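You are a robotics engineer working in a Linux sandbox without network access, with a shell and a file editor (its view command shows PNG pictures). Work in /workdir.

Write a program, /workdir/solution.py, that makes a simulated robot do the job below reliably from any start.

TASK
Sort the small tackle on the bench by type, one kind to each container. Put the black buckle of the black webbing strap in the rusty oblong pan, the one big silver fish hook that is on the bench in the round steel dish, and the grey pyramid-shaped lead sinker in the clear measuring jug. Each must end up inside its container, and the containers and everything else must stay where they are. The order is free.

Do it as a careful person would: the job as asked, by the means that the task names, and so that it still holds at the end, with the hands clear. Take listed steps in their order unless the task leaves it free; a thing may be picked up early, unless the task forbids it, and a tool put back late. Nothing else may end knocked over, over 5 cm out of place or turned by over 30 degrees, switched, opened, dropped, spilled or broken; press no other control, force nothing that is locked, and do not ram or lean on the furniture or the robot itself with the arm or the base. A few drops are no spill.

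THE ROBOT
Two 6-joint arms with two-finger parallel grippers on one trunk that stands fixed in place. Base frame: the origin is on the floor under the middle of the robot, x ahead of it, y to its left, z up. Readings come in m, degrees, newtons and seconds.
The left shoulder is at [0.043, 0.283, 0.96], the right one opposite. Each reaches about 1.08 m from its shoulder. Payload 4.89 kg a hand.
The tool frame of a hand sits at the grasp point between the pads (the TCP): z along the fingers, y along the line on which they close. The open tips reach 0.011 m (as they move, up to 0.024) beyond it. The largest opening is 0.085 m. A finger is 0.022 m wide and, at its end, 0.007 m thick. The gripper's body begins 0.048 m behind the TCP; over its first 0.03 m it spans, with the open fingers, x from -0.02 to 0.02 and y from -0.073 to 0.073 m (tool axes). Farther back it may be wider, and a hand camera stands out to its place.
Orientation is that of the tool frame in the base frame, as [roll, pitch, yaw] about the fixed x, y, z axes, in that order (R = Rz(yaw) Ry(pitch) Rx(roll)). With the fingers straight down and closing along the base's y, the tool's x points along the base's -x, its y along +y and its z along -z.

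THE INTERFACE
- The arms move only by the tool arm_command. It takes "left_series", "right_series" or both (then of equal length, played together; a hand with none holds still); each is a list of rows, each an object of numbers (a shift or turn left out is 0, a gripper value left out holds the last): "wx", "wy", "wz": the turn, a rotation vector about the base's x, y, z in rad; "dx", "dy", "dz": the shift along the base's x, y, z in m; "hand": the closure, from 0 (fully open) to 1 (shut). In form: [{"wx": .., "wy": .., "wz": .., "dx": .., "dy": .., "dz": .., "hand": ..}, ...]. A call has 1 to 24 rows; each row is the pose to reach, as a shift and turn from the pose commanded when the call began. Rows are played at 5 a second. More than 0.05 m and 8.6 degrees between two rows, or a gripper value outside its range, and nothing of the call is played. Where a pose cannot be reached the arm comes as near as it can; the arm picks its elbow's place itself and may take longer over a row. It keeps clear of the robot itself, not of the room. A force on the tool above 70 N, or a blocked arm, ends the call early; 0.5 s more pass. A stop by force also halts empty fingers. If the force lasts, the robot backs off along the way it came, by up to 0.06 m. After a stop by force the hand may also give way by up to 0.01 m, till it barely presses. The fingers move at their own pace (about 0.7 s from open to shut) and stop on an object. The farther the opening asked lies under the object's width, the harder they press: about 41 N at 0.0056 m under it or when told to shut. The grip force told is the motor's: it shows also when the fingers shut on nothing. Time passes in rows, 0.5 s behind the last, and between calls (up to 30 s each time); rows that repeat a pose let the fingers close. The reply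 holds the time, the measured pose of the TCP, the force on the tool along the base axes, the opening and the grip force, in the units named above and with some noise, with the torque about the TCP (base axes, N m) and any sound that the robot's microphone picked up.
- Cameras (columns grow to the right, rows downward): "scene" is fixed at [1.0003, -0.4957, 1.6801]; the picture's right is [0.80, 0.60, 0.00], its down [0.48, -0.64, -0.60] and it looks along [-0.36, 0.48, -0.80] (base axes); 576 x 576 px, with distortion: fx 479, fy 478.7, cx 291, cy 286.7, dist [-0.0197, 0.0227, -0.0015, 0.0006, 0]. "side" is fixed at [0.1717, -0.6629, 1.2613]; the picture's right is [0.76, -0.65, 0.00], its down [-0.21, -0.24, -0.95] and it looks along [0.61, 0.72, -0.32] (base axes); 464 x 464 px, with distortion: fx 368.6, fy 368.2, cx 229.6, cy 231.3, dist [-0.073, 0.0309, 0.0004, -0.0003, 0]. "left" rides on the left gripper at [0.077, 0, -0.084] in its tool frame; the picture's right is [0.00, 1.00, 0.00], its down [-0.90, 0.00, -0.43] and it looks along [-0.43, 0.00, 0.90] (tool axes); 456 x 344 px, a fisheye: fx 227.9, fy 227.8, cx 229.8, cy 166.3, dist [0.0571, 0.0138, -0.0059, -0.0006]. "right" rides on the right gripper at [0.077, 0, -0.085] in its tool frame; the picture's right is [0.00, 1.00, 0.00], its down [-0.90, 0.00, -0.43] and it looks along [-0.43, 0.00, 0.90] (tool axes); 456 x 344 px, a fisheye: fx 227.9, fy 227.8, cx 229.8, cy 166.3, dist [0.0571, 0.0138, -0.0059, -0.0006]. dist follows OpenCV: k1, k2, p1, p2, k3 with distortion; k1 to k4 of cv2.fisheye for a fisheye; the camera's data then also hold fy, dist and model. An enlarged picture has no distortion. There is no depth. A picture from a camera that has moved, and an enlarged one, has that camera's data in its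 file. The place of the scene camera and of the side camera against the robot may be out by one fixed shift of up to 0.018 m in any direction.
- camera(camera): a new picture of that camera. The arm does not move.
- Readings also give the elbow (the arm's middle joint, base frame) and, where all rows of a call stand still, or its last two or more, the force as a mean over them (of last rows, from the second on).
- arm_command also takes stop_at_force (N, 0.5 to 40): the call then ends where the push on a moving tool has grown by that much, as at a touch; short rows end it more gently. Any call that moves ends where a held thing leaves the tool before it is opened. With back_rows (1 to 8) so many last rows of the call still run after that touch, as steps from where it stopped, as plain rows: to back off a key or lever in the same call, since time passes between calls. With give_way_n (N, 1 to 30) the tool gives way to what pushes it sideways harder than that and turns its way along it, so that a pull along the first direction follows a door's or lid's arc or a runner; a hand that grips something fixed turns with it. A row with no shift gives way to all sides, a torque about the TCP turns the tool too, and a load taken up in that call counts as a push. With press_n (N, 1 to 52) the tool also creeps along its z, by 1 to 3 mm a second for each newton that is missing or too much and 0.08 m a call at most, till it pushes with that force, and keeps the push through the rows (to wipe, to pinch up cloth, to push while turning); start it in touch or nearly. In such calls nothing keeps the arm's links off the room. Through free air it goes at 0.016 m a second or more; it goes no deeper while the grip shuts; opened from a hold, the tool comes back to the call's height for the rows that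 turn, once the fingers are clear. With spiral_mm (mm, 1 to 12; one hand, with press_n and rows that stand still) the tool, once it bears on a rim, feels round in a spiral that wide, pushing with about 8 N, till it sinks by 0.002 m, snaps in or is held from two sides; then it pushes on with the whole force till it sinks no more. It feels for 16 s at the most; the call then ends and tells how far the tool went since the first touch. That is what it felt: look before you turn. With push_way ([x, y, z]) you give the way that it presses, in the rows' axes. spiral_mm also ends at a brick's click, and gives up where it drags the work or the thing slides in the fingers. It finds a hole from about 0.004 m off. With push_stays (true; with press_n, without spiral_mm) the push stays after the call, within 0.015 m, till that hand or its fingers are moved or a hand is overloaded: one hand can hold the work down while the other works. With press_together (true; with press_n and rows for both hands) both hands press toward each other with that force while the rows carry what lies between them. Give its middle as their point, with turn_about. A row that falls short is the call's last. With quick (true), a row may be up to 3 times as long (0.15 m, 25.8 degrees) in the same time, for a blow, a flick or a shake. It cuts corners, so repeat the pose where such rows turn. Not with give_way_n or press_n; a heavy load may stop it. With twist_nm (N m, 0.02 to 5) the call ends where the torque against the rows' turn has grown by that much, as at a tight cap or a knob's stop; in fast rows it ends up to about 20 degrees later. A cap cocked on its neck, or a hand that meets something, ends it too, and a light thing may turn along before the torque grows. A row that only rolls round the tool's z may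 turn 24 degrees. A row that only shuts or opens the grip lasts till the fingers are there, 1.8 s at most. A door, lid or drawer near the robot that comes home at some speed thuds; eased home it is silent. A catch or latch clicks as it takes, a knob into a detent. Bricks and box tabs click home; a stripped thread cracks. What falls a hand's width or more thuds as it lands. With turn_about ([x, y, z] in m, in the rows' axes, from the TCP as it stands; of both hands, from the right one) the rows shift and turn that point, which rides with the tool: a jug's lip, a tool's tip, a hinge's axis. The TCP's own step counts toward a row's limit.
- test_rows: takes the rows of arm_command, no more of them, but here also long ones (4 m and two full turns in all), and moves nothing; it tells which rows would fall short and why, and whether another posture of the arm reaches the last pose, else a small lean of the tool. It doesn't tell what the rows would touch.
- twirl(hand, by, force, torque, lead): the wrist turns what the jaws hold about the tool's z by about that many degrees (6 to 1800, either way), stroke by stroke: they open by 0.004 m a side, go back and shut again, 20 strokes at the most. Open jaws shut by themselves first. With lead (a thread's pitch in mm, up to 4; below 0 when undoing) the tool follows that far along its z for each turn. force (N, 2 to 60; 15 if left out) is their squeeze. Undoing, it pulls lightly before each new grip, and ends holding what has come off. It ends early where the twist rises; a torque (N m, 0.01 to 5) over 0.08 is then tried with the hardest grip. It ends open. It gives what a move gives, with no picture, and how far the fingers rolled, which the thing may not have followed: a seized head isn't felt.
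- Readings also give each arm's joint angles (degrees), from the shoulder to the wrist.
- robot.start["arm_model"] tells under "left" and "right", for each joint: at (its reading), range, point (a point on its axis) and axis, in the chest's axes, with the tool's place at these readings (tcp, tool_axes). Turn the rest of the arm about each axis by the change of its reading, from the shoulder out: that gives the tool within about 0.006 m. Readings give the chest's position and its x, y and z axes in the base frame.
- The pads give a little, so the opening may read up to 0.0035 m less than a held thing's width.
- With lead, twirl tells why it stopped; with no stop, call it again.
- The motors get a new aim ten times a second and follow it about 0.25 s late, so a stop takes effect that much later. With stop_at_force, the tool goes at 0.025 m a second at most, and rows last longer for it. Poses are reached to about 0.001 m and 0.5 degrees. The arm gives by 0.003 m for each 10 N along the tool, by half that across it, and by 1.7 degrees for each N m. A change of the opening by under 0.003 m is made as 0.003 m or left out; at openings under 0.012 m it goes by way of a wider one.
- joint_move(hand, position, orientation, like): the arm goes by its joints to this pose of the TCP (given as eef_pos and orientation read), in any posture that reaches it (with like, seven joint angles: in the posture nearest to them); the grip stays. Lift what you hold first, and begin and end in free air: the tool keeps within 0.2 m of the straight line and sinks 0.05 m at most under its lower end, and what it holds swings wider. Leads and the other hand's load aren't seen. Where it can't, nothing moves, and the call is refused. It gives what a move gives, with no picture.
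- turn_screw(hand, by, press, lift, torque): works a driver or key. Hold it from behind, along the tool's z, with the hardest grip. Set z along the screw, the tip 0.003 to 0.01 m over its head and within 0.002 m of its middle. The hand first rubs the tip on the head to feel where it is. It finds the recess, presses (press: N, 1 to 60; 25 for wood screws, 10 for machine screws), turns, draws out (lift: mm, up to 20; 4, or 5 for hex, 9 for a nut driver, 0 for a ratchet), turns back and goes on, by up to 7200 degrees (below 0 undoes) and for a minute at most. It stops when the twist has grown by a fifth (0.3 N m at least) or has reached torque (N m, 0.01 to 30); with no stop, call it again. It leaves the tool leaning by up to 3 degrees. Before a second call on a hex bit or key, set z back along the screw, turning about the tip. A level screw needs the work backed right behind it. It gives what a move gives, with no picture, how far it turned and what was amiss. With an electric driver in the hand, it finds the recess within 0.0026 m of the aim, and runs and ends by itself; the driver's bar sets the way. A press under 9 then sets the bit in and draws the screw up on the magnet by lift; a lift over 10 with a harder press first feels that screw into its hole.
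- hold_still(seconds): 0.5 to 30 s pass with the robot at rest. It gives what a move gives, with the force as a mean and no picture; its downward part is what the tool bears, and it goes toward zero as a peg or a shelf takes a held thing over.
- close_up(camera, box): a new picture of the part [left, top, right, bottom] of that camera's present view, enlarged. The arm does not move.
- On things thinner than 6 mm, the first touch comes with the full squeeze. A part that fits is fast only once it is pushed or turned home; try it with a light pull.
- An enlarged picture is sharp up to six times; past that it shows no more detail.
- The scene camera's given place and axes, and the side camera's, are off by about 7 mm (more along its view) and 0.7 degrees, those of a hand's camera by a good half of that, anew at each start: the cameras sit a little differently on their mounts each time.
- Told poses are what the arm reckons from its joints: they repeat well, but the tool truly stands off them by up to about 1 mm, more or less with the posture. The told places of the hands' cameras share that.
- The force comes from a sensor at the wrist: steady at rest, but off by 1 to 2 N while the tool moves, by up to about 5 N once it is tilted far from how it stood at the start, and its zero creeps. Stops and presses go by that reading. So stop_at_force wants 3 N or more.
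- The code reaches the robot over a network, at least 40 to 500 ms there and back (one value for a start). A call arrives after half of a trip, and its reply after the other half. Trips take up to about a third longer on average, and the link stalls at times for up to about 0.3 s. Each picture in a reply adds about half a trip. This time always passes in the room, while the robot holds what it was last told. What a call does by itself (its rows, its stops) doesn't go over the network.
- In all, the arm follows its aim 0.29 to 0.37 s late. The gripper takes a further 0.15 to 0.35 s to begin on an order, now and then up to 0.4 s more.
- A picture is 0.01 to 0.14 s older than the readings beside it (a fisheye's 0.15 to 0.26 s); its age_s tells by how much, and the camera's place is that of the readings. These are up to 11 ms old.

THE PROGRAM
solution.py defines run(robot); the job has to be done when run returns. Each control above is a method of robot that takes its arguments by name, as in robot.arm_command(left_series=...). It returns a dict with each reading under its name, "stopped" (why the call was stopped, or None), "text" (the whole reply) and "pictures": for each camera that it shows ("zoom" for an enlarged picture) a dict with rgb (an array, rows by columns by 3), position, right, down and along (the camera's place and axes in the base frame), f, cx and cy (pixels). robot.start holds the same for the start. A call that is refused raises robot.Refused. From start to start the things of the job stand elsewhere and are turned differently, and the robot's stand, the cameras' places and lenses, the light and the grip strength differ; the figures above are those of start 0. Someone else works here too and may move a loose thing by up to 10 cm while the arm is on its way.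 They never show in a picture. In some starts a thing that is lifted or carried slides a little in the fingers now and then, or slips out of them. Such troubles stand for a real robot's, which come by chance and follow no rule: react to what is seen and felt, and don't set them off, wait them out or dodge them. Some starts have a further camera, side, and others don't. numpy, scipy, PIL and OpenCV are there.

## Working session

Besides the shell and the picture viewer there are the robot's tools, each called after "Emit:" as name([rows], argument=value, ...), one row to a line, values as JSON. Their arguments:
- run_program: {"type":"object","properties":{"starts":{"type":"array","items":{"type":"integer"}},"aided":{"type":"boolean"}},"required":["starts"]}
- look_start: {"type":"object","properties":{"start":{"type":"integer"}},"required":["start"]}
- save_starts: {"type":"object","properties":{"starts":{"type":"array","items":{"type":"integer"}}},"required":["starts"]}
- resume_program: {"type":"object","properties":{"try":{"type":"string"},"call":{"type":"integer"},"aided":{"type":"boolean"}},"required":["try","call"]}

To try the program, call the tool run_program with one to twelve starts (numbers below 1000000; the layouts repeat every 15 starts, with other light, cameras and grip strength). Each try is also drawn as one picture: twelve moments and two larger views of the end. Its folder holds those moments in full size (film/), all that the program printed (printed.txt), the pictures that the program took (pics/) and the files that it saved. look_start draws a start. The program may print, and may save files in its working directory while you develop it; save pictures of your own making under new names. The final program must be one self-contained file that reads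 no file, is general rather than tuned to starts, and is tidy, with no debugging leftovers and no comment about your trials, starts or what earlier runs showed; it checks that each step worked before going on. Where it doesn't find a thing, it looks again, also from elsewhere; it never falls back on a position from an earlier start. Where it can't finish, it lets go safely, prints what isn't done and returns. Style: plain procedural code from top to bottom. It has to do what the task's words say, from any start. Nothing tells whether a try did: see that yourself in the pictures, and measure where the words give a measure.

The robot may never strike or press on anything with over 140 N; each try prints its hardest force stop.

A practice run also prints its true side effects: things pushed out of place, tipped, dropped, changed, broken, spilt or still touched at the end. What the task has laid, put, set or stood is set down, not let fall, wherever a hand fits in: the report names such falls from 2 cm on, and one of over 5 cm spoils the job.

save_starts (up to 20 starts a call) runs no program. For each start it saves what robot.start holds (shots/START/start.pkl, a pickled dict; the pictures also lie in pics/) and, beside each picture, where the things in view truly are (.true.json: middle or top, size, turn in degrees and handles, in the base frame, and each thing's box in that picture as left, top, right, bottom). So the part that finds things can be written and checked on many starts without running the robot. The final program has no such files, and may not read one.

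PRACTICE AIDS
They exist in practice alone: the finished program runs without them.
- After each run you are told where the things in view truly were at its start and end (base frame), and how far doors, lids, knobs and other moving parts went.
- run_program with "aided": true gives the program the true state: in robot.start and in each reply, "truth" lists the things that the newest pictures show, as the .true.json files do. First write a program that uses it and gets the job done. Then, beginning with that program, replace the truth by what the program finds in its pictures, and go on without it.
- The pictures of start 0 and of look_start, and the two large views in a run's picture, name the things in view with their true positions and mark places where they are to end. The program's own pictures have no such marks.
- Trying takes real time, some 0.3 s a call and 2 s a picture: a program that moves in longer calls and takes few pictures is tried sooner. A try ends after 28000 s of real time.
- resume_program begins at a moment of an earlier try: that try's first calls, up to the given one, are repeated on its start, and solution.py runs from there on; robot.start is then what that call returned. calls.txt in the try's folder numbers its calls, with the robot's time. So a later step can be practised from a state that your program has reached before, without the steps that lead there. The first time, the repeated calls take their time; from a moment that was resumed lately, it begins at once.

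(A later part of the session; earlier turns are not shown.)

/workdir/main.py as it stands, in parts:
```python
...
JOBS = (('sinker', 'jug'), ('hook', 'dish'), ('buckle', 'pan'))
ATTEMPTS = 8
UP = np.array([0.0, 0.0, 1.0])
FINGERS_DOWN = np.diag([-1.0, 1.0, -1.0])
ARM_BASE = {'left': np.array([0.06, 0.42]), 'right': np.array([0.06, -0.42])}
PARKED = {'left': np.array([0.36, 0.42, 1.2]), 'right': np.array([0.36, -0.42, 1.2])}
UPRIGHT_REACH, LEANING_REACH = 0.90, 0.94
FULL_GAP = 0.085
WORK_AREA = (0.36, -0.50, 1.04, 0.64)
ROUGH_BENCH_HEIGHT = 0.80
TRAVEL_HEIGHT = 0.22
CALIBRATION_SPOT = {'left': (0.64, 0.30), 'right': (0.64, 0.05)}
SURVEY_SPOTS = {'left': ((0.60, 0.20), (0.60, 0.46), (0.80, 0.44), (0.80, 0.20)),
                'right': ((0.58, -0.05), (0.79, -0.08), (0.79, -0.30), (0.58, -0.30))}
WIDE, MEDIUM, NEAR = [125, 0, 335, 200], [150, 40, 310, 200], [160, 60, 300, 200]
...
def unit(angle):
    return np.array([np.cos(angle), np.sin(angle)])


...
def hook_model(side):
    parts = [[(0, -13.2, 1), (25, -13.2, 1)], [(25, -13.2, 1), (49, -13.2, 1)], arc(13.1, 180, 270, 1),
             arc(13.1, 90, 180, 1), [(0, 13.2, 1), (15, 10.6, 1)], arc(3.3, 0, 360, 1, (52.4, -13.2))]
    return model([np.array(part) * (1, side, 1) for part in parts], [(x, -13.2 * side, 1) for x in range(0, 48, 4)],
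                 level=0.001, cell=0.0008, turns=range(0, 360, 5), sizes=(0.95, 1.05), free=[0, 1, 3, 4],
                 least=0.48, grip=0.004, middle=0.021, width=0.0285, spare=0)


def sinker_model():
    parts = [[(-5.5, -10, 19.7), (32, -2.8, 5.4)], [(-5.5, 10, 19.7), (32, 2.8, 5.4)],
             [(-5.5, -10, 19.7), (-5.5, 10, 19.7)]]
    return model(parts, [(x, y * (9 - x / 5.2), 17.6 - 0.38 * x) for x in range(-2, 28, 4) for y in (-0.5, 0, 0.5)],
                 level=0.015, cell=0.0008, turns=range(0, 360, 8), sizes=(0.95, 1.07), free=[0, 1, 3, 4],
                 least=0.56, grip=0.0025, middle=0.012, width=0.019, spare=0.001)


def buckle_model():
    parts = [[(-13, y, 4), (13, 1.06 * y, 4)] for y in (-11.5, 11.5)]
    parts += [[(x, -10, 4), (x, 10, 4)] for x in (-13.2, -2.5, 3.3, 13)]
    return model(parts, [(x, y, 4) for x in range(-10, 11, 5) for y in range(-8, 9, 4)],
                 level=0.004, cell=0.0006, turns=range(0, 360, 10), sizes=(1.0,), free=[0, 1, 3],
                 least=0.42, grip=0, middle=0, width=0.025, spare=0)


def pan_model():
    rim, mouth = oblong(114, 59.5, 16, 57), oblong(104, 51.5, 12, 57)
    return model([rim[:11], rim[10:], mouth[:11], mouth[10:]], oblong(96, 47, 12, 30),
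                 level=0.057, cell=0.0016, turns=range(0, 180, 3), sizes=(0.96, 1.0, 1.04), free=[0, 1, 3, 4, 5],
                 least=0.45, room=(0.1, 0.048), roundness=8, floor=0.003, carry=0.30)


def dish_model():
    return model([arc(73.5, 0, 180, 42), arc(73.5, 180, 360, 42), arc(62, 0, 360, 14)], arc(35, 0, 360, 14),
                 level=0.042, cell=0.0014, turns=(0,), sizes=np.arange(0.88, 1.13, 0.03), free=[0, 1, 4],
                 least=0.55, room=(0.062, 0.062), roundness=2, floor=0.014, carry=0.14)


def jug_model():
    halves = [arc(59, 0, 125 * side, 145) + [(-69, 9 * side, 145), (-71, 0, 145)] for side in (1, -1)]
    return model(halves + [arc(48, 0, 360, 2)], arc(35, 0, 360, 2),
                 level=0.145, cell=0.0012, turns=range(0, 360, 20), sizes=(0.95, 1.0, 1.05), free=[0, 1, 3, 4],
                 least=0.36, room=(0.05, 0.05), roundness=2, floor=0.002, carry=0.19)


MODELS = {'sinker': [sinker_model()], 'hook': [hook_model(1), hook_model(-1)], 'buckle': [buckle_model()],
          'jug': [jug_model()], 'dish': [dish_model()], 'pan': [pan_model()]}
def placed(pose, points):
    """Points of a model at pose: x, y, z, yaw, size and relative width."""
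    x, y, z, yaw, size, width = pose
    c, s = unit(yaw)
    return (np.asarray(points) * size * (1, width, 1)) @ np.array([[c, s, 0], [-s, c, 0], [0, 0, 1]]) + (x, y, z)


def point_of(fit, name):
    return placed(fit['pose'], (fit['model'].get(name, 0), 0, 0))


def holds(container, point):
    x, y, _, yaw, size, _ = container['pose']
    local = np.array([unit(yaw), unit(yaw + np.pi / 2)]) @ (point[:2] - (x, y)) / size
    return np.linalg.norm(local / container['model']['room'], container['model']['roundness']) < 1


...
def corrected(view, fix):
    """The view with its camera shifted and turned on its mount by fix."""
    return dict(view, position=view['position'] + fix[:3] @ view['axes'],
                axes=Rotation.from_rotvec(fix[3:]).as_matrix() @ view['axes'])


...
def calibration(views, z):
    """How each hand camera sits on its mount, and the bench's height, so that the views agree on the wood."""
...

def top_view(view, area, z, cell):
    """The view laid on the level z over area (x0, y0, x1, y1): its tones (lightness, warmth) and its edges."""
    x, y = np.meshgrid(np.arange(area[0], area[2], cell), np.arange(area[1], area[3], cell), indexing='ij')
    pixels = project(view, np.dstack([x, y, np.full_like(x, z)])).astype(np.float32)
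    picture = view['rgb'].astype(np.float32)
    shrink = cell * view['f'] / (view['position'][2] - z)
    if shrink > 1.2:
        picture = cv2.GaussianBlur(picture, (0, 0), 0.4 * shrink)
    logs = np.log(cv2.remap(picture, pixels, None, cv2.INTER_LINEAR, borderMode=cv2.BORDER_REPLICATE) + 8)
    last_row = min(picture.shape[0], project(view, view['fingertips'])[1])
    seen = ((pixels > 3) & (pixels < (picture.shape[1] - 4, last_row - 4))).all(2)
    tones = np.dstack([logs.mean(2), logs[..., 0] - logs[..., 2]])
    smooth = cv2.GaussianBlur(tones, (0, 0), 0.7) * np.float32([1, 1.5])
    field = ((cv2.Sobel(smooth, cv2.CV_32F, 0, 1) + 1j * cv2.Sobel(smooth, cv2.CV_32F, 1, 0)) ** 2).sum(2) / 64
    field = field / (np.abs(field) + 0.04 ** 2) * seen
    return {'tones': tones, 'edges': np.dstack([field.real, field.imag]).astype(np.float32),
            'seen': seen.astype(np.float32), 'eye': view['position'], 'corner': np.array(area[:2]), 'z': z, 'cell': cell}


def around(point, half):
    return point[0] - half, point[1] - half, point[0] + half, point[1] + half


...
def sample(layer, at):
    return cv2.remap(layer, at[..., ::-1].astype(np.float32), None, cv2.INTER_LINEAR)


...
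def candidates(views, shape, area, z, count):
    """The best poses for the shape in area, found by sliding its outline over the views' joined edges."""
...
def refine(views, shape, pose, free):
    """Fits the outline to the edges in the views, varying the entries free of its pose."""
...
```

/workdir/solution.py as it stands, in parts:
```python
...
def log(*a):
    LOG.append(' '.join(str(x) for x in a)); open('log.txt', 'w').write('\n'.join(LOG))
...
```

```bash
cd /workdir && python - <<'EOF'
s = open('main.py').read()
s = s.replace("least=0.48, grip", "least=0.48, tones=((-9, -9), (9, 9)), grip")
s = s.replace("least=0.56, grip", "least=0.56, tones=((-9, -0.95), (9, -0.15)), grip")
s = s.replace("least=0.42, grip", "least=0.42, tones=((-9, -0.95), (0.4, -0.15)), grip")
s = s.replace("least=0.45, room", "least=0.45, tones=((-9, -0.4), (-0.2, 9)), room")
s = s.replace("least=0.55, room", "least=0.55, tones=((-9, -0.95), (9, -0.15)), room")
s = s.replace("least=0.36, room", "least=0.36, tones=((-9, -0.3), (9, 9)), room")
s = s.replace("    tones = np.dstack([logs.mean(2), logs[..., 0] - logs[..., 2]])\n", "    tones = tones_of(flat) - view['wood']\n")
s = s.replace("    logs = np.log(cv2.remap(picture, pixels, None, cv2.INTER_LINEAR, borderMode=cv2.BORDER_REPLICATE) + 8)\n", "    flat = cv2.remap(picture, pixels, None, cv2.INTER_LINEAR, borderMode=cv2.BORDER_REPLICATE)\n")
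s = s.replace('''def top_view(''', '''def tones_of(rgb):
    """Lightness and warmth of each pixel."""
    logs = np.log(rgb.astype(np.float32) + 8)
    return np.stack([logs.mean(-1), logs[..., 0] - logs[..., 2]], -1)


def top_view(''')
s = s.replace("its tones (lightness, warmth) and its edges.", "its tones against the wood's, and its edges.")
s += '''

def merit(fit):
    """How well a fit shows its shape; 0 where too little is in view or where its size or its tones are wrong."""
    low, high = fit['model']['tones']
    parts = fit['parts'][fit['seen'] > 0.25]
    enough = fit['seen'].mean() > (0.4 if 'room' in fit['model'] else 0.85)
    if not enough or abs(fit['pose'][4] - 1.03) > 0.17 or (fit['tones'] < low).any() or (fit['tones'] > high).any():
        return 0
    return (parts.mean() + parts.min()) / 2


def find(job, views, name, area, rises=(0,)):
    """The best fit of the named thing in area, lying on the first of these heights over the bench that shows it."""
    count = 14 if area == WORK_AREA else 5
    for rise in rises:
        fits = []
        for shape in MODELS[name]:
            free = shape['free'] + [2] * (len(views) > 1 and 'grip' in shape)
            fits += [refine(views, shape, pose, free) for pose in candidates(views, shape, area, job['bench'] + rise, count)]
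        fits = [fit for fit in fits if merit(fit) > fit['model']['least'] and fit['pose'][2] > job['bench'] - 0.015]
        if fits:
            job['found'][name] = max(fits, key=merit)
            return job['found'][name]
    return None


def bare_wood(job, views):
    """Points all over the work area, and for each how far the nearest thing or edge is."""
    sheets = [top_view(view, WORK_AREA, job['bench'], 0.005) for view in views]
    wood = sum(sheet['seen'] * np.sign(sheet['tones'][..., 1] + 0.28) for sheet in sheets) > 0
    points = WORK_AREA[:2] + 0.005 * np.moveaxis(np.indices(wood.shape), 0, -1)
    for fit in job['found'].values():
        outline = placed(fit['pose'], fit['model']['points']).reshape(-1, 3)[:, :2]
        hull = cv2.convexHull(np.int32((outline - WORK_AREA[:2]) / 0.005)[:, ::-1].copy())
        wood &= cv2.fillConvexPoly(np.ones(wood.shape, np.uint8), hull, 0) > 0
    return points, 0.005 * cv2.distanceTransform(np.uint8(wood), cv2.DIST_L2, 5)


# Moving

def pose_of(job, hand):
    turn = Rotation.from_euler('xyz', job['now'][hand + '_orientation'], degrees=True).as_matrix()
    return np.array(job['now'][hand + '_eef_pos']), turn


def gap_of(job, hand):
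    return job['now'][hand + '_finger_gap']


def reach(hand, point):
    return np.linalg.norm(point[..., :2] - ARM_BASE[hand], axis=-1)


def nearer_hand(point):
    return min(ARM_BASE, key=lambda hand: reach(hand, point))


def half_turn(yaw):
    return (yaw + np.pi / 2) % np.pi - np.pi / 2


def fingertips(gap):
    """How far the fingertips stand out beyond the TCP at this opening."""
    return np.sqrt(0.057 ** 2 - (gap / 2 - 0.0055) ** 2) - 0.0324


def pointing_down(hand, point, yaw, least_lean=0):
    """The tool's orientation at yaw, leaning outwards no more than the arm needs to reach the point."""
    x, y = point[:2] - ARM_BASE[hand]
    sideways = np.arcsin(0.134 / reach(hand, point))
    heading = np.arctan2(y, x) + (sideways if hand == 'left' else -sideways)
    for lean in np.radians(np.arange(least_lean, 46)):
        wrist_out = reach(hand, point) * np.cos(sideways) - 0.242 * np.sin(lean) - 0.1 * np.cos(lean)
        wrist_up = point[2] - 0.96 + 0.242 * np.cos(lean) - 0.1 * np.sin(lean)
        if np.hypot(wrist_out, wrist_up) < 0.795:
            break
    turn = Rotation.from_rotvec([*(lean * unit(heading - np.pi / 2)), 0]) * Rotation.from_rotvec(yaw * UP)
    return turn.as_matrix() @ FINGERS_DOWN


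def move(job, hand, target, turn, step=0.045, **guard):
    """Moves the tool in a straight line. False where a touch, a block or a loss stopped it."""
    start, facing = pose_of(job, hand)
    whole = np.r_[target - start, Rotation.from_matrix(turn @ facing.T).as_rotvec()]
    if np.linalg.norm(whole[3:]) > 2.4:
        halfway = (start + target) / 2
        return (move(job, hand, halfway, pointing_down(hand, halfway, 0), step, **guard)
                and move(job, hand, target, turn, step, **guard))
    count = 1 + int(max(np.linalg.norm(whole[:3]) / step, np.linalg.norm(whole[3:]) / 0.145))
    shares, done = np.r_[(np.arange(count) + 0.5) / count, 1, 1], 0
    for first in range(0, len(shares), 24):
        batch = shares[first:first + 24]
        rows = [dict(zip(('dx', 'dy', 'dz', 'wx', 'wy', 'wz'), (whole * (share - done)).tolist())) for share in batch]
        job['now'] = job['robot'].arm_command(**{hand + '_series': rows}, **guard)
        if job['now']['stopped']:
            return False
        done = batch[-1]
    return True


def shift_up(job, hand, by, step=0.045, **guard):
    start, turn = pose_of(job, hand)
    return move(job, hand, start + by * UP, turn, step, **guard)


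def set_gap(job, hand, gap):
    job['now'] = job['robot'].arm_command(**{hand + '_series': [{'hand': float(np.clip(1 - gap / FULL_GAP, 0, 1))}]})


def rise(job, hand, height, step=0.045):
    """Lifts the tool straight up to this height over the bench, where it is lower."""
    start, turn = pose_of(job, hand)
    target = np.r_[start[:2], job['bench'] + height]
    if start[2] > target[2] - 0.005:
        return True
    return move(job, hand, target, pointing_down(hand, target, np.arctan2(-turn[0, 1], turn[1, 1])), step)


def park(job, hand):
    if np.linalg.norm(pose_of(job, hand)[0] - PARKED[hand]) > 0.01:
        rise(job, hand, TRAVEL_HEIGHT)
        move(job, hand, PARKED[hand], FINGERS_DOWN)


def travel(job, hand, target, turn):
    """Takes the empty hand to the target above everything on the bench, with the other hand out of the way."""
    park(job, 'left' if hand == 'right' else 'right')
    if np.linalg.norm(target[:2] - pose_of(job, hand)[0][:2]) > 0.15:
        rise(job, hand, TRAVEL_HEIGHT)
    return move(job, hand, target, turn)


# Looking

def snapshot(job, hand, box):
    picture = job['robot'].close_up(camera=hand, box=box)['pictures']['zoom']
    tcp, turn = pose_of(job, hand)
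    return {'hand': hand, 'rgb': picture['rgb'], 'f': picture['f'], 'centre': np.array([picture['cx'], picture['cy']]),
            'position': np.array(picture['position']), 'axes': np.array([picture[k] for k in ('right', 'down', 'along')]),
            'fingertips': tcp + turn @ (0.012, 0, 0.026)}


def adjusted(job, view):
    wood = np.float32([np.median(tones_of(view['rgb'])[..., 0]), job['warmth'][view['hand']]])
    return dict(corrected(view, job['fix'][view['hand']]), wood=wood)


def look(job, hand, box):
    return adjusted(job, snapshot(job, hand, box))


def view_pose(hand, point, distance, yaw):
    """The tool's pose from which its camera has the point in the middle of a wide view."""
    turn = pointing_down(hand, point + (distance - 0.085) * UP, yaw)
    return point - turn @ (0.077 - 0.14 * distance, 0, distance - 0.085), turn


def sweep(job, hand):
    """Pictures of this hand's side of the bench, each time from somewhat different places."""
    aside = 0.03 * min(job['surveys'], 1) * unit(2.4 * job['surveys'])
    views = []
    for spot in SURVEY_SPOTS[hand]:
        target = np.r_[spot + aside, job['bench'] + 0.34]
        travel(job, hand, target, pointing_down(hand, target, 0, 10 * (spot[0] > 0.7)))
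        views.append(snapshot(job, hand, WIDE))
    return views


def first_survey(job):
    """Calibrates the cameras on the bench and looks for everything. False where the bench can't be made out."""
    close, wide = [], []
    for hand in ARM_BASE:
        for yaw, height in ((-1.2, 0.18), (0, 0.30), (1.2, 0.18)):
            target = np.r_[CALIBRATION_SPOT[hand], job['bench'] + height]
            travel(job, hand, target, pointing_down(hand, target, yaw))
            close.append(snapshot(job, hand, MEDIUM))
        job['warmth'][hand] = np.median([tones_of(view['rgb'])[..., 1] for view in close[-3:]])
        wide += sweep(job, hand)
    job['surveys'] += 1
    result = calibration(close + wide, job['bench'])
    if result is None:
        return False
    job['fix'], job['bench'] = result
    views = [adjusted(job, view) for view in wide]
    for name in MODELS:
        find(job, views, name, WORK_AREA)
    job['bare'] = bare_wood(job, views)
    return True


def rises_for(name):
    return (0, 0.035, 0.07) if 'grip' in MODELS[name][0] else (0,)


def look_again(job, name):
    """Looks for the thing round where it was last seen, from two sides if need be. Gives the view that shows it."""
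    if name not in job['found']:
        return None
    point = point_of(job['found'][name], 'middle')
    hand = nearer_hand(point)
    for yaw in (0, 1.0):
        travel(job, hand, *view_pose(hand, np.r_[point[:2], job['bench']], 0.37, yaw))
        view = look(job, hand, WIDE)
        if find(job, [view], name, around(point, 0.15), rises_for(name)):
            return view
    return None


def locate(job, name):
    """Looks for the thing where it was last seen, then all over the bench. Gives a fresh view that shows it."""
    view = look_again(job, name)
    if view is None:
        views = [adjusted(job, view) for hand in ARM_BASE for view in sweep(job, hand)]
        job['surveys'] += 1
        if find(job, views, name, WORK_AREA, rises_for(name)):
            view = look_again(job, name)
    return view


# Handling

def holding(job, hand):
    return 0.0004 < gap_of(job, hand) and job['now'][hand + '_gripper_force'] > 5


def pick(job, hand, thing, view):
    """Takes the thing that the view shows across its width. True once it is lifted."""
    fit = job['found'][thing]
    target = point_of(fit, 'grip') + 0.16 * UP
    travel(job, hand, target, pointing_down(hand, target, half_turn(fit['pose'][3])))
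    fit = find(job, [view, look(job, hand, NEAR)], thing, around(target, 0.07), rises_for(thing))
    if fit is None:
        return False
    spot, width = point_of(fit, 'grip'), fit['model']['width'] * fit['pose'][4]
    opening = width + 0.02
    turn = pointing_down(hand, spot + 0.025 * UP, half_turn(fit['pose'][3]))
    set_gap(job, hand, opening)
    move(job, hand, spot + 0.11 * UP, pointing_down(hand, spot + 0.11 * UP, half_turn(fit['pose'][3])))
    if move(job, hand, spot + (fingertips(opening) + 0.012) * UP, turn, 0.005, stop_at_force=5):
        move(job, hand, spot + (fingertips(opening) - 0.012) * UP, turn, 0.002, stop_at_force=4)
    if not job['now']['stopped'] or pose_of(job, hand)[0][2] - fingertips(opening) > spot[2] + 0.008:
        return False
    shift_up(job, hand, fingertips(width) - fingertips(opening) + fit['model']['spare'])
    set_gap(job, hand, 0)
    if abs(gap_of(job, hand) - width) > 0.008:
        set_gap(job, hand, opening)
        return False
    return shift_up(job, hand, 0.03, 0.01) and holding(job, hand)


def route(job, hand, start, end):
    """The point to pass on the way from start to end that keeps a load most over bare wood."""
    points, free = job['bare']
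    passes = points[::4, ::4].reshape(-1, 2)
    passes = np.r_[[(start + end) / 2], passes[reach(hand, passes) < UPRIGHT_REACH]]
    cost = 0
    for goal in (start, end):
        line = goal + (passes - goal)[:, None] * np.linspace(0, 1, 30)[:, None]
        risk = np.clip(1 - sample(free, (line - points[0, 0]) / 0.005) / 0.06, 0, 1)
        cost = cost + np.linalg.norm(passes - goal, axis=1) * (1 + 8 * risk.mean(1))
    return passes[cost.argmin()]


def carry(job, hand, spot, height, yaw):
    """Carries the load at this height over the bench to above the spot. True where it is still held."""
    if not rise(job, hand, height, 0.03):
        return False
    start = pose_of(job, hand)[0][:2]
    for point in [route(job, hand, start, spot), spot][int(np.linalg.norm(spot - start) < 0.12):]:
        target = np.r_[point, job['bench'] + height]
        if not move(job, hand, target, pointing_down(hand, target, yaw), 0.03):
            return False
    return holding(job, hand)


def lower(job, hand, spot, yaw):
    """Lowers the load onto the spot until it bears on something. True where it did so near that height."""
    target = spot + 0.055 * UP
    if move(job, hand, target, pointing_down(hand, target, yaw), 0.005, stop_at_force=4):
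        shift_up(job, hand, -0.045, 0.003, stop_at_force=3)
    if pose_of(job, hand)[0][2] > spot[2] + 0.045:
        return False
    shift_up(job, hand, 0.001)
    return True


def let_go(job, hand):
    set_gap(job, hand, gap_of(job, hand) + 0.01)
    shift_up(job, hand, 0.06, 0.02)


def set_down(job, hand, height):
    """Lays the load on the barest patch of the bench that both hands reach."""
    points, free = job['bare']
    shared = np.maximum(reach('left', points), reach('right', points)) < UPRIGHT_REACH - 0.06
    spot = points[shared][free[shared].argmax()]
    if carry(job, hand, spot, height, 0):
        lower(job, hand, np.r_[spot, job['bench']], 0)


def release_pose(hand, fit, load):
    """Where in the container the TCP lets go, and the yaw at which the fingers have most room there."""
    spot = fit['pose'][:3] + fit['model']['floor'] * UP
    return spot, half_turn(fit['pose'][3] + np.pi / 2) if len(fit['model']['turns']) > 1 else 0


def place(job, hand, thing, container):
    """Carries the load into the container. False where the container isn't found or can't be entered."""
    height = MODELS[container][0]['carry']
    for _ in range(4):
        spot, yaw = release_pose(hand, job['found'][container], thing)
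        if reach(hand, spot) > LEANING_REACH or not carry(job, hand, spot[:2], height, yaw):
            return False
        if not find(job, [look(job, hand, WIDE)], container, around(spot, 0.04)):
            if not move(job, hand, *view_pose(hand, spot, 0.45, yaw), 0.03):
                return False
            if not find(job, [look(job, hand, WIDE)], container, around(spot, 0.22)):
                return False
        elif np.linalg.norm(job['found'][container]['pose'][:2] - spot[:2]) < 0.008:
            break
    else:
        return False
    spot, yaw = release_pose(hand, job['found'][container], thing)
    target = np.r_[spot[:2], job['bench'] + height]
    if not move(job, hand, target, pointing_down(hand, target, yaw), 0.03):
        return False
    if container != 'jug':
        return lower(job, hand, spot, yaw)
    target = np.r_[spot[:2], job['bench'] + 0.145 * job['found'][container]['pose'][4] - 0.036]
    return move(job, hand, target, pointing_down(hand, target, yaw), 0.004, stop_at_force=3)


def note_last_place(job, hand, thing):
    fit = job['found'][thing]
    job['found'][thing] = dict(fit, pose=np.r_[pose_of(job, hand)[0][:2], job['bench'], fit['pose'][3:]])


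def is_inside(job, thing, container):
    return holds(job['found'][container], point_of(job['found'][thing], 'middle'))


def put_away(job, thing, container):
    """Brings the thing into its container. True once it is seen there."""
    unseen = 0
    for _ in range(ATTEMPTS):
        view = (container in job['found'] or locate(job, container)) and locate(job, thing)
        if not view:
            unseen += 1
            if unseen == 2:
                return False
            continue
        fit, goal = job['found'][thing], job['found'][container]['pose']
        if np.linalg.norm(fit['pose'][:2] - goal[:2]) < 0.2:
            if not find(job, [view], container, around(goal, 0.04)) and not locate(job, container):
                continue
            if is_inside(job, thing, container):
                return True
        spot, goal = point_of(fit, 'grip'), job['found'][container]['pose']
        hand = min(ARM_BASE, key=lambda hand: (reach(hand, spot) > UPRIGHT_REACH, max(reach(hand, spot), reach(hand, goal))))
        if pick(job, hand, thing, view) and not place(job, hand, thing, container) and holding(job, hand):
            set_down(job, hand, MODELS[container][0]['carry'])
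            if reach(hand, goal) <= LEANING_REACH:
                del job['found'][container]
        note_last_place(job, hand, thing)
        let_go(job, hand)
    return False


def run(robot):
    job = {'robot': robot, 'now': robot.start, 'bench': ROUGH_BENCH_HEIGHT, 'warmth': {}, 'found': {}, 'surveys': 0}
    done = {}
    if first_survey(job) or first_survey(job):
        for _ in range(2):
            for thing, container in JOBS:
                done[thing] = put_away(job, thing, container)
    for hand in ARM_BASE:
        park(job, hand)
    for thing, container in JOBS:
        print(f'The {thing} is in the {container}.' if done.get(thing) else f'Not done: the {thing} is not seen in the {container}.')
'''
open('main.py','w').write(s)
EOF
cat > devtail.py <<'EOF'


# ---- development wrapper ----
import pickle, time, traceback
DEV = {'log': [], 'views': [], 'brief': []}
DROPS = __DROPS__
def _log(*a):
    DEV['log'].append(' '.join(str(x) for x in a)); open('log.txt', 'w').write('\n'.join(DEV['log']))
def _wrap(name, after=None, before=None):
    f = globals()[name]
    def g(*a, **k):
        if before: before(*a, **k)
        r = f(*a, **k)
        if after: after(r, *a, **k)
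        return r
    globals()[name] = g
def _state(job, hand):
    n = job['now']
    return f"{hand} t={n['clock']} p={np.round(np.array(n[hand+'_eef_pos'])-job['bench']*UP,4)} o={n[hand+'_orientation']} F={n[hand+'_ft_force']} gap={n[hand+'_finger_gap']} gf={n[hand+'_gripper_force']} stop={n['stopped']}"
def _snap(r, job, hand, box):
    r['id'] = len(DEV['views']); DEV['views'].append(r); _log('  picture', r['id'])
def _adj(r, job, view): DEV['views'][view['id']] = r
def _find(r, job, views, name, area, *a):
    _log('FIND', name, [v['id'] for v in views], np.round(area, 2), r and (np.round(r['pose']-np.r_[0, 0, job['bench'], 0, 0, 0], 4), round(merit(r), 2), np.round(r['parts'], 2), np.round(r['tones'], 2)))
    if not r: DEV['brief'].append('no-' + name)
def _step(name):
    def after(r, job, *a):
        _log(name.upper(), [x for x in a if isinstance(x, str)], r if isinstance(r, (bool, np.bool_, type(None))) else 'ok')
        if name in ('pick', 'place') and not r: DEV['brief'].append(f'{name}-{a[1]}-failed')
    return after
def _moved(r, job, hand, target, *a, **k):
    _log('   move', _state(job, hand), 'off=%.1f' % (1000*np.linalg.norm(pose_of(job, hand)[0]-target)), k or '')
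    if 'left the tool' in str(job['now']['stopped']): DEV['brief'].append('SLIP')
_wrap('snapshot', _snap); _wrap('adjusted', _adj); _wrap('find', _find); _wrap('move', _moved)
_wrap('set_gap', lambda r, job, hand, gap: _log('   grip', _state(job, hand)))
for _n in ('pick', 'place', 'set_down', 'put_away', 'lower', 'first_survey'): _wrap(_n, _step(_n))
_wrap('first_survey', lambda r, job: (DEV.update(job=job), _log('bench', job['bench'], job['warmth'])))
_place = place
def place(job, hand, thing, container):
    if DROPS.get(thing):
        share = DROPS[thing].pop(0)
        rng = np.random.default_rng(int(abs(job['bench']) * 1e7) + len(DEV['log']))
        if share is None: share = rng.uniform(0.1, 0.9)
        start = pose_of(job, hand)[0][:2]; goal = job['found'][container]['pose'][:2]
        height = MODELS[container][0]['carry']
        spot = start + share * (goal - start) if share >= 0 else np.array([0.62, 0.15]) + rng.uniform(-0.05, 0.05, 2)
        if reach(hand, spot) < 0.95 and carry(job, hand, spot, height, rng.uniform(-1, 1)):
            set_gap(job, hand, gap_of(job, hand) + 0.02); DEV['brief'].append('dropped-' + thing); _log('DROPPED', thing)
            job['now'] = job['robot'].hold_still(seconds=1)
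            return False
    return _place(job, hand, thing, container)
_run = run
def run(robot):
    np.set_printoptions(suppress=True, linewidth=250)
    t = time.process_time()
    try: _run(robot)
    except Exception: print(traceback.format_exc()[-900:]); _log(traceback.format_exc())
    job = DEV.get('job', {})
    pickle.dump({'views': DEV['views'], 'job': {k: v for k, v in job.items() if k not in ('robot', 'now')}}, open('views.pkl', 'wb'))
    print(' '.join(DEV['brief'])[:300], 'cpu %.0f' % (time.process_time() - t))
EOF
cat > build.py <<'EOF'
import sys
s = open('main.py').read()
if len(sys.argv) > 1: s += open('devtail.py').read().replace('__DROPS__', sys.argv[1])
open('solution.py', 'w').write(s)
compile(s, 'solution.py', 'exec')
EOF
python build.py '{}' && wc -l main.py
```

```text
675 main.py
```

Emit:
run_program(starts=[20,21])

```text
start 20: the program ran to its end; ended at 1288 s after 599 calls; force stops 0; side effects: none; picture: runs/007_start20/film.png
truly, at the start (base frame, m): strap buckle middle [0.647, 0.112, 0.806], turned 156.0 degrees; rusty loaf pan middle [0.492, -0.291, 0.829], turned -87.0 degrees; big fishing hook middle [0.672, 0.181, 0.803], turned -130.0 degrees; steel parts dish middle [0.835, 0.202, 0.823], turned 90.0 degrees; small lead pyramid sinker middle [0.593, 0.288, 0.81], turned -156.0 degrees; measuring jug middle [0.747, -0.325, 0.873], turned 60.0 degrees; black webbing strap middle [0.614, 0.117, 0.804], its own corners [[0.692, 0.082, 0.801], [0.699, 0.098, 0.801], [0.635, 0.126, 0.803], [0.625, 0.142, 0.803]], 88% lying open; drive head switch middle [0.792, 0.338, 0.891], turned to -0.0 degrees (shut 0.0, open 48.0); blue tub lid middle [0.807, -0.102, 0.858], turned -91.0 degrees; degreaser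 bottle trigger middle [0.962, -0.093, 1.026], turned to -0.0 degrees (shut 0.0, open 20.0); white rinse tub middle [0.807, -0.102, 0.831], turned -91.0 degrees
truly, at the end (base frame, m): strap buckle middle [0.491, -0.292, 0.812], turned -178.0 degrees; rusty loaf pan middle [0.492, -0.291, 0.829], turned -87.0 degrees; big fishing hook middle [0.821, 0.203, 0.818], turned -180.0 degrees; steel parts dish middle [0.835, 0.202, 0.823], turned 90.0 degrees; small lead pyramid sinker middle [0.737, -0.33, 0.814], turned -85.0 degrees; measuring jug middle [0.749, -0.326, 0.873], turned 60.0 degrees; white plastic chip middle [0.524, -0.368, 0.806], turned -77.0 degrees; black webbing strap middle [0.495, -0.291, 0.809], its own corners [[0.514, -0.3, 0.809], [0.513, -0.282, 0.809], [0.452, -0.283, 0.805], [0.453, -0.301, 0.805]], 38% lying open
truly, parts that move: drive head switch turns from 0 (shut) to 48 (open) degrees: -0 at the start, -0 to -0 on the way, -0 at the end; degreaser bottle trigger turns from 0 (shut) to 20 (open) degrees: -0 at the start, -0 to -0 on the way, -0 at the end; speed dial turns from 0 (shut) to 240 (open) degrees: 0 at the start, 0 to 0 on the way, 0 at the end; counter zero key slides from 0 (shut) to 2 (open) mm: -0 at the start, -0 to -0 on the way, -0 at the end; take-up switch turns from 0 (shut) to 48 (open) degrees: -0 at the start, -0 to -0 on the way, -0 at the end; power switch turns from 0 (shut) to 48 (open) degrees: -0 at the start, -0 to -0 on the way, -0 at the end; tool drawer slides from 0 (shut) to 320 (open) mm: 0 at the start, 0 to 0 on the way, 0 at the end; kitchen scale tare button slides from 0 (shut) to 2 (open) mm: -0 at the start, -0 to -0 on the way, -0 at the end
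The sinker is in the jug.
Not done: the hook is not seen in the dish.
The buckle is in the pan.
no-jug no-jug no-jug no-jug place-sinker-failed no-jug no-jug no-jug no-jug place-sinker-failed no-jug no-jug no-jug no-jug place-sinker-failed no-jug no-jug no-jug no-jug place-sinker-failed no-jug no-jug no-jug no-jug place-sinker-failed no-jug no-jug no-jug no-jug place-sinker-failed no-jug no-ju cpu 237

start 21: the program ran to its end; ended at 2040 s after 1050 calls; force stops 0; side effects: none; picture: runs/007_start21/film.png
truly, at the start (base frame, m): strap buckle middle [0.483, 0.208, 0.808], turned -67.0 degrees; rusty loaf pan middle [0.523, -0.152, 0.832], turned 74.0 degrees; big fishing hook middle [0.468, 0.034, 0.805], turned -175.0 degrees; steel parts dish middle [0.862, 0.244, 0.825], turned -8.0 degrees; small lead pyramid sinker middle [0.47, 0.281, 0.812], turned -139.0 degrees; measuring jug middle [0.745, -0.256, 0.875], turned 156.0 degrees; blue tub lid middle [0.805, -0.071, 0.86], turned -94.0 degrees; white rinse tub middle [0.805, -0.071, 0.833], turned -94.0 degrees; black webbing strap middle [0.504, 0.183, 0.806], its own corners [[0.47, 0.261, 0.803], [0.454, 0.254, 0.803], [0.482, 0.19, 0.804], [0.479, 0.173, 0.804]], 88% lying open; degreaser bottle trigger middle [0.961, -0.068, 1.028], turned to -0.0 degrees (shut 0.0, open 20.0)
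truly, at the end (base frame, m): strap buckle middle [0.523, -0.153, 0.814], turned -17.0 degrees; rusty loaf pan middle [0.523, -0.152, 0.832], turned 74.0 degrees; big fishing hook middle [0.864, 0.139, 0.805], turned -19.0 degrees; steel parts dish middle [0.864, 0.244, 0.825], turned -10.0 degrees; small lead pyramid sinker middle [0.663, 0.117, 0.807], turned 98.0 degrees; measuring jug middle [0.745, -0.256, 0.875], turned 156.0 degrees
truly, parts that move: degreaser bottle trigger turns from 0 (shut) to 20 (open) degrees: -0 at the start, -0 to -0 on the way, -0 at the end; drive head switch turns from 0 (shut) to 48 (open) degrees: -0 at the start, -0 to -0 on the way, -0 at the end; speed dial turns from 0 (shut) to 240 (open) degrees: 0 at the start, 0 to 0 on the way, 0 at the end; counter zero key slides from 0 (shut) to 2 (open) mm: -0 at the start, -0 to -0 on the way, -0 at the end; take-up switch turns from 0 (shut) to 48 (open) degrees: -0 at the start, -0 to -0 on the way, -0 at the end; tool drawer slides from 0 (shut) to 320 (open) mm: 0 at the start, 0 to 0 on the way, 0 at the end; power switch turns from 0 (shut) to 48 (open) degrees: -0 at the start, -0 to -0 on the way, -0 at the end; kitchen scale tare button slides from 0 (shut) to 2 (open) mm: -0 at the start, -0 to -0 on the way, -0 at the end
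Not done: the sinker is not seen in the jug.
Not done: the hook is not seen in the dish.
The buckle is in the pan.
no-buckle no-jug no-jug no-jug no-jug place-sinker-failed SLIP place-sinker-failed SLIP pick-sinker-failed no-jug no-jug no-jug no-jug place-sinker-failed no-jug no-jug no-jug no-jug place-sinker-failed no-jug no-jug no-jug no-jug place-sinker-failed no-jug no-jug no-jug no-jug place-sinker-failed n cpu 146
```

```bash
cd /workdir && grep -v "move\|grip\|picture" runs/007_start20/log.txt | cut -c1-220 | head -24; echo ...; grep -v "move\|grip\|picture" runs/007_start20/log.txt | cut -c1-220 | grep -n -i "hook\|dish" | head -20; echo; grep -v "move\|grip\|picture" runs/007_start21/log.txt | cut -c1-220 | grep -i "hook\|dish" | head -30
```

```text
FIND sinker [3, 4, 5, 6, 10, 11, 12, 13] [ 0.36 -0.5   1.04  0.64] (array([ 0.5993,  0.2735, -0.0002,  1.9867,  1.0152,  1.    ]), np.float64(0.77), array([0.82, 0.84, 0.74]), array([ 0.34, -0.52], dtype=float32))
FIND hook [3, 4, 5, 6, 10, 11, 12, 13] [ 0.36 -0.5   1.04  0.64] (array([0.6871, 0.1969, 0.0001, 4.0325, 0.9678, 1.    ]), np.float64(0.69), array([0.86, 0.8 , 0.82, 0.84, 0.79, 0.6 ]), array([ 0.54, -0.43], dtype=float3
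FIND buckle [3, 4, 5, 6, 10, 11, 12, 13] [ 0.36 -0.5   1.04  0.64] (array([0.6464, 0.1116, 0.0014, 2.7259, 1.    , 1.    ]), np.float64(0.71), array([0.73, 0.79, 0.66, 0.82, 0.79, 0.75]), array([-0.5, -0.5], dtype=float3
FIND jug [3, 4, 5, 6, 10, 11, 12, 13] [ 0.36 -0.5   1.04  0.64] (array([ 0.7396, -0.3386,  0.    ,  1.06  ,  0.9974,  1.    ]), np.float64(0.73), array([0.76, 0.73, 0.72]), array([ 0.09, -0.21], dtype=float32))
FIND dish [3, 4, 5, 6, 10, 11, 12, 13] [ 0.36 -0.5   1.04  0.64] (array([0.8359, 0.2025, 0.    , 0.    , 0.9589, 1.    ]), np.float64(0.81), array([0.86, 0.87, 0.78]), array([ 0.56, -0.46], dtype=float32))
FIND pan [3, 4, 5, 6, 10, 11, 12, 13] [ 0.36 -0.5   1.04  0.64] (array([ 0.4903, -0.2921,  0.    ,  1.6139,  0.9767,  1.0273]), np.float64(0.64), array([0.62, 0.67, 0.66, 0.71]), array([-0.72, -0.14], dtype=float32))
FIRST_SURVEY [] True
bench 0.7986213412654675 {'left': np.float32(0.551177), 'right': np.float32(0.7121954)}
FIND sinker [14] [0.44 0.13 0.74 0.43] (array([0.6001, 0.2732, 0.    , 1.9814, 1.0078, 1.    ]), np.float64(0.78), array([0.79, 0.83, 0.76]), array([ 0.3 , -0.51], dtype=float32))
FIND sinker [14, 15] [0.53 0.21 0.67 0.35] (array([ 0.6   ,  0.2731, -0.0032,  1.9829,  1.0127,  1.    ]), np.float64(0.77), array([0.79, 0.83, 0.74]), array([ 0.34, -0.53], dtype=float32))
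PICK ['right', 'sinker'] True
FIND jug [16] [ 0.7  -0.38  0.78 -0.3 ] None
FIND jug [17] [ 0.52 -0.56  0.96 -0.12] (array([ 0.7392, -0.3385,  0.    ,  1.0651,  0.9962,  1.    ]), np.float64(0.71), array([0.75, 0.69, 0.76]), array([ 0.1 , -0.22], dtype=float32))
FIND jug [18] [ 0.7  -0.38  0.78 -0.3 ] None
FIND jug [19] [ 0.52 -0.56  0.96 -0.12] (array([ 0.7392, -0.3385,  0.    ,  1.0594,  0.996 ,  1.    ]), np.float64(0.71), array([0.75, 0.69, 0.76]), array([ 0.1 , -0.22], dtype=float32))
FIND jug [20] [ 0.7  -0.38  0.78 -0.3 ] None
FIND jug [21] [ 0.52 -0.56  0.96 -0.12] (array([ 0.7396, -0.3385,  0.    ,  1.0612,  0.9965,  1.    ]), np.float64(0.71), array([0.75, 0.69, 0.75]), array([ 0.1 , -0.22], dtype=float32))
FIND jug [22] [ 0.7  -0.38  0.78 -0.3 ] None
FIND jug [23] [ 0.52 -0.56  0.96 -0.12] (array([ 0.7392, -0.3383,  0.    ,  1.0614,  0.9965,  1.    ]), np.float64(0.71), array([0.75, 0.69, 0.75]), array([ 0.1 , -0.22], dtype=float32))
PLACE ['right', 'sinker', 'jug'] False
LOWER ['right'] True
SET_DOWN ['right'] None
FIND jug [24, 25, 26, 27, 28, 29, 30, 31] [ 0.36 -0.5   1.04  0.64] (array([ 0.7397, -0.3382,  0.    ,  1.0642,  1.0005,  1.    ]), np.float64(0.71), array([0.72, 0.72, 0.71]), array([ 0.11, -0.21], dtype=float32))
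FIND jug [32] [ 0.59 -0.49  0.89 -0.19] (array([ 0.7399, -0.3383,  0.    ,  1.0442,  1.0001,  1.    ]), np.float64(0.69), array([0.71, 0.68, 0.7 ]), array([ 0.15, -0.22], dtype=float32))
...
2:FIND hook [3, 4, 5, 6, 10, 11, 12, 13] [ 0.36 -0.5   1.04  0.64] (array([0.6871, 0.1969, 0.0001, 4.0325, 0.9678, 1.    ]), np.float64(0.69), array([0.86, 0.8 , 0.82, 0.84, 0.79, 0.6 ]), array([ 0.54, -0.43], dtype=float3
5:FIND dish [3, 4, 5, 6, 10, 11, 12, 13] [ 0.36 -0.5   1.04  0.64] (array([0.8359, 0.2025, 0.    , 0.    , 0.9589, 1.    ]), np.float64(0.81), array([0.86, 0.87, 0.78]), array([ 0.56, -0.46], dtype=float32))
127:FIND hook [150] [0.52 0.03 0.82 0.33] (array([0.6867, 0.1966, 0.    , 4.035 , 0.9532, 1.    ]), np.float64(0.7), array([0.86, 0.8 , 0.85, 0.82, 0.77, 0.61]), array([ 0.34, -0.38], dtype=float32))
128:FIND dish [150] [0.8  0.16 0.88 0.24] (array([0.8369, 0.2024, 0.    , 0.    , 0.9591, 1.    ]), np.float64(0.77), array([0.83, 0.83, 0.75]), array([ 0.31, -0.47], dtype=float32))
129:FIND hook [150, 151] [0.61 0.12 0.75 0.26] (array([0.6867, 0.1966, 0.    , 4.0278, 0.9542, 1.    ]), np.float64(0.7), array([0.87, 0.83, 0.84, 0.85, 0.8 , 0.61]), array([ 0.35, -0.4 ], dtype=float32))
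130:PICK ['left', 'hook'] True
131:FIND dish [152] [0.8  0.16 0.88 0.24] (array([0.8363, 0.2029, 0.    , 0.    , 0.9686, 1.    ]), np.float64(0.76), array([0.83, 0.82, 0.73]), array([ 0.47, -0.46], dtype=float32))
133:PLACE ['left', 'hook', 'dish'] True
134:FIND hook [153] [0.67 0.04 0.97 0.34] None
135:FIND hook [154] [0.67 0.04 0.97 0.34] None
136:FIND hook [155, 156, 157, 158, 159, 160, 161, 162] [ 0.36 -0.5   1.04  0.64] None
137:FIND hook [163] [0.67 0.04 0.97 0.34] None
138:FIND hook [164] [0.67 0.04 0.97 0.34] None
139:FIND hook [165, 166, 167, 168, 169, 170, 171, 172] [ 0.36 -0.5   1.04  0.64] None
140:PUT_AWAY ['hook', 'dish'] False
153:FIND hook [178] [0.67 0.04 0.97 0.34] None
154:FIND hook [179] [0.67 0.04 0.97 0.34] None
155:FIND hook [180, 181, 182, 183, 184, 185, 186, 187] [ 0.36 -0.5   1.04  0.64] None
156:FIND hook [188] [0.67 0.04 0.97 0.34] None
157:FIND hook [189] [0.67 0.04 0.97 0.34] None

FIND hook [3, 4, 5, 6, 10, 11, 12, 13] [ 0.36 -0.5   1.04  0.64] (array([0.4904, 0.0332, 0.0003, 3.2256, 1.0536, 1.    ]), np.float64(0.64), array([0.84, 0.79, 0.82, 0.82, 0.77, 0.52]), array([ 0.51, -0.38], dtype=float3
FIND dish [3, 4, 5, 6, 10, 11, 12, 13] [ 0.36 -0.5   1.04  0.64] (array([0.8623, 0.244 , 0.    , 0.    , 1.0312, 1.    ]), np.float64(0.83), array([0.88, 0.87, 0.81]), array([ 0.61, -0.44], dtype=float32))
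FIND hook [123] [ 0.32 -0.12  0.62  0.18] (array([0.4906, 0.0334, 0.    , 3.2261, 1.0382, 1.    ]), np.float64(0.63), array([0.79, 0.7 , 0.8 , 0.82, 0.71, 0.54]), array([ 0.38, -0.33], dtype=float32))
FIND hook [123, 124] [ 0.42 -0.04  0.56  0.1 ] (array([0.4896, 0.033 , 0.0049, 3.2175, 1.0278, 1.    ]), np.float64(0.66), array([0.83, 0.77, 0.84, 0.83, 0.76, 0.56]), array([ 0.3 , -0.33], dtype=float32))
PICK ['left', 'hook'] False
FIND hook [125] [ 0.31 -0.12  0.61  0.18] (array([ 0.4787, -0.0331,  0.    ,  2.4503,  1.0171,  1.    ]), np.float64(0.63), array([0.79, 0.75, 0.58, 0.62, 0.73, 0.58]), array([ 0.32, -0.29], dtype=float32))
FIND hook [125, 126] [ 0.41 -0.1   0.55  0.04] (array([ 0.4783, -0.0326,  0.0015,  2.4525,  1.0103,  1.    ]), np.float64(0.66), array([0.82, 0.79, 0.68, 0.64, 0.76, 0.6 ]), array([ 0.22, -0.24], dtype=float32))
PICK ['left', 'hook'] True
FIND dish [127] [0.82 0.2  0.9  0.28] None
FIND dish [128] [0.64 0.02 1.08 0.46] (array([0.8626, 0.2437, 0.    , 0.    , 1.0298, 1.    ]), np.float64(0.76), array([0.73, 0.87, 0.78]), array([ 0.59, -0.44], dtype=float32))
FIND dish [129] [0.82 0.2  0.9  0.28] None
PLACE ['left', 'hook', 'dish'] False
FIND hook [130] [0.64 0.11 0.94 0.41] (array([0.7659, 0.1375, 0.    , 4.9942, 1.0482, 1.    ]), np.float64(0.74), array([0.87, 0.85, 0.84, 0.82, 0.83, 0.66]), array([ 0.33, -0.35], dtype=float32))
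FIND dish [130] [0.82 0.2  0.9  0.28] (array([0.8627, 0.2439, 0.    , 0.    , 1.0296, 1.    ]), np.float64(0.81), array([0.86, 0.87, 0.78]), array([ 0.46, -0.44], dtype=float32))
FIND hook [130, 131] [0.7  0.06 0.84 0.2 ] (array([0.7648, 0.1407, 0.0079, 4.9993, 1.0304, 1.    ]), np.float64(0.75), array([0.89, 0.85, 0.83, 0.86, 0.85, 0.67]), array([ 0.57, -0.4 ], dtype=float32))
PICK ['left', 'hook'] True
PLACE ['left', 'hook', 'dish'] False
FIND hook [132] [0.67 0.02 0.97 0.32] (array([0.8441, 0.1471, 0.    , 5.9514, 1.039 , 1.    ]), np.float64(0.72), array([0.86, 0.79, 0.83, 0.82, 0.85, 0.64]), array([ 0.39, -0.31], dtype=float32))
FIND dish [132] [0.82 0.2  0.9  0.28] (array([0.8626, 0.2441, 0.    , 0.    , 1.0321, 1.    ]), np.float64(0.82), array([0.85, 0.87, 0.81]), array([ 0.98, -0.45], dtype=float32))
FIND hook [132, 133] [0.78 0.08 0.92 0.22] (array([0.8425, 0.1481, 0.005 , 5.9494, 1.0361, 1.    ]), np.float64(0.73), array([0.88, 0.84, 0.86, 0.86, 0.88, 0.63]), array([ 0.26, -0.31], dtype=float32))
PICK ['left', 'hook'] False
FIND hook [134] [ 0.72 -0.01  1.02  0.29] (array([0.8437, 0.1479, 0.    , 5.947 , 1.0478, 1.    ]), np.float64(0.73), array([0.88, 0.81, 0.85, 0.85, 0.87, 0.64]), array([ 0.46, -0.33], dtype=float32))
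FIND dish [134] [0.82 0.2  0.9  0.28] (array([0.8628, 0.2441, 0.    , 0.    , 1.0315, 1.    ]), np.float64(0.82), array([0.83, 0.88, 0.81]), array([ 0.99, -0.45], dtype=float32))
FIND hook [134, 135] [0.78 0.08 0.92 0.22] (array([0.8429, 0.148 , 0.004 , 5.9476, 1.033 , 1.    ]), np.float64(0.74), array([0.9 , 0.85, 0.86, 0.87, 0.89, 0.65]), array([ 0.27, -0.32], dtype=float32))
PICK ['left', 'hook'] False
FIND hook [136] [ 0.72 -0.01  1.02  0.29] (array([0.8439, 0.1475, 0.    , 5.9485, 1.0397, 1.    ]), np.float64(0.74), array([0.86, 0.81, 0.83, 0.85, 0.87, 0.66]), array([ 0.45, -0.33], dtype=float32))
FIND dish [136] [0.82 0.2  0.9  0.28] (array([0.8625, 0.2439, 0.    , 0.    , 1.0322, 1.    ]), np.float64(0.82), array([0.82, 0.88, 0.81]), array([ 0.99, -0.45], dtype=float32))
FIND hook [136, 137] [0.78 0.08 0.92 0.22] (array([0.8432, 0.1479, 0.0021, 5.9483, 1.0417, 1.    ]), np.float64(0.75), array([0.9 , 0.84, 0.86, 0.88, 0.89, 0.66]), array([ 0.25, -0.32], dtype=float32))
PICK ['left', 'hook'] False
FIND hook [138] [ 0.72 -0.01  1.02  0.29] (array([0.8437, 0.1473, 0.    , 5.9515, 1.0448, 1.    ]), np.float64(0.73), array([0.88, 0.82, 0.85, 0.85, 0.84, 0.64]), array([ 0.44, -0.33], dtype=float32))
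```

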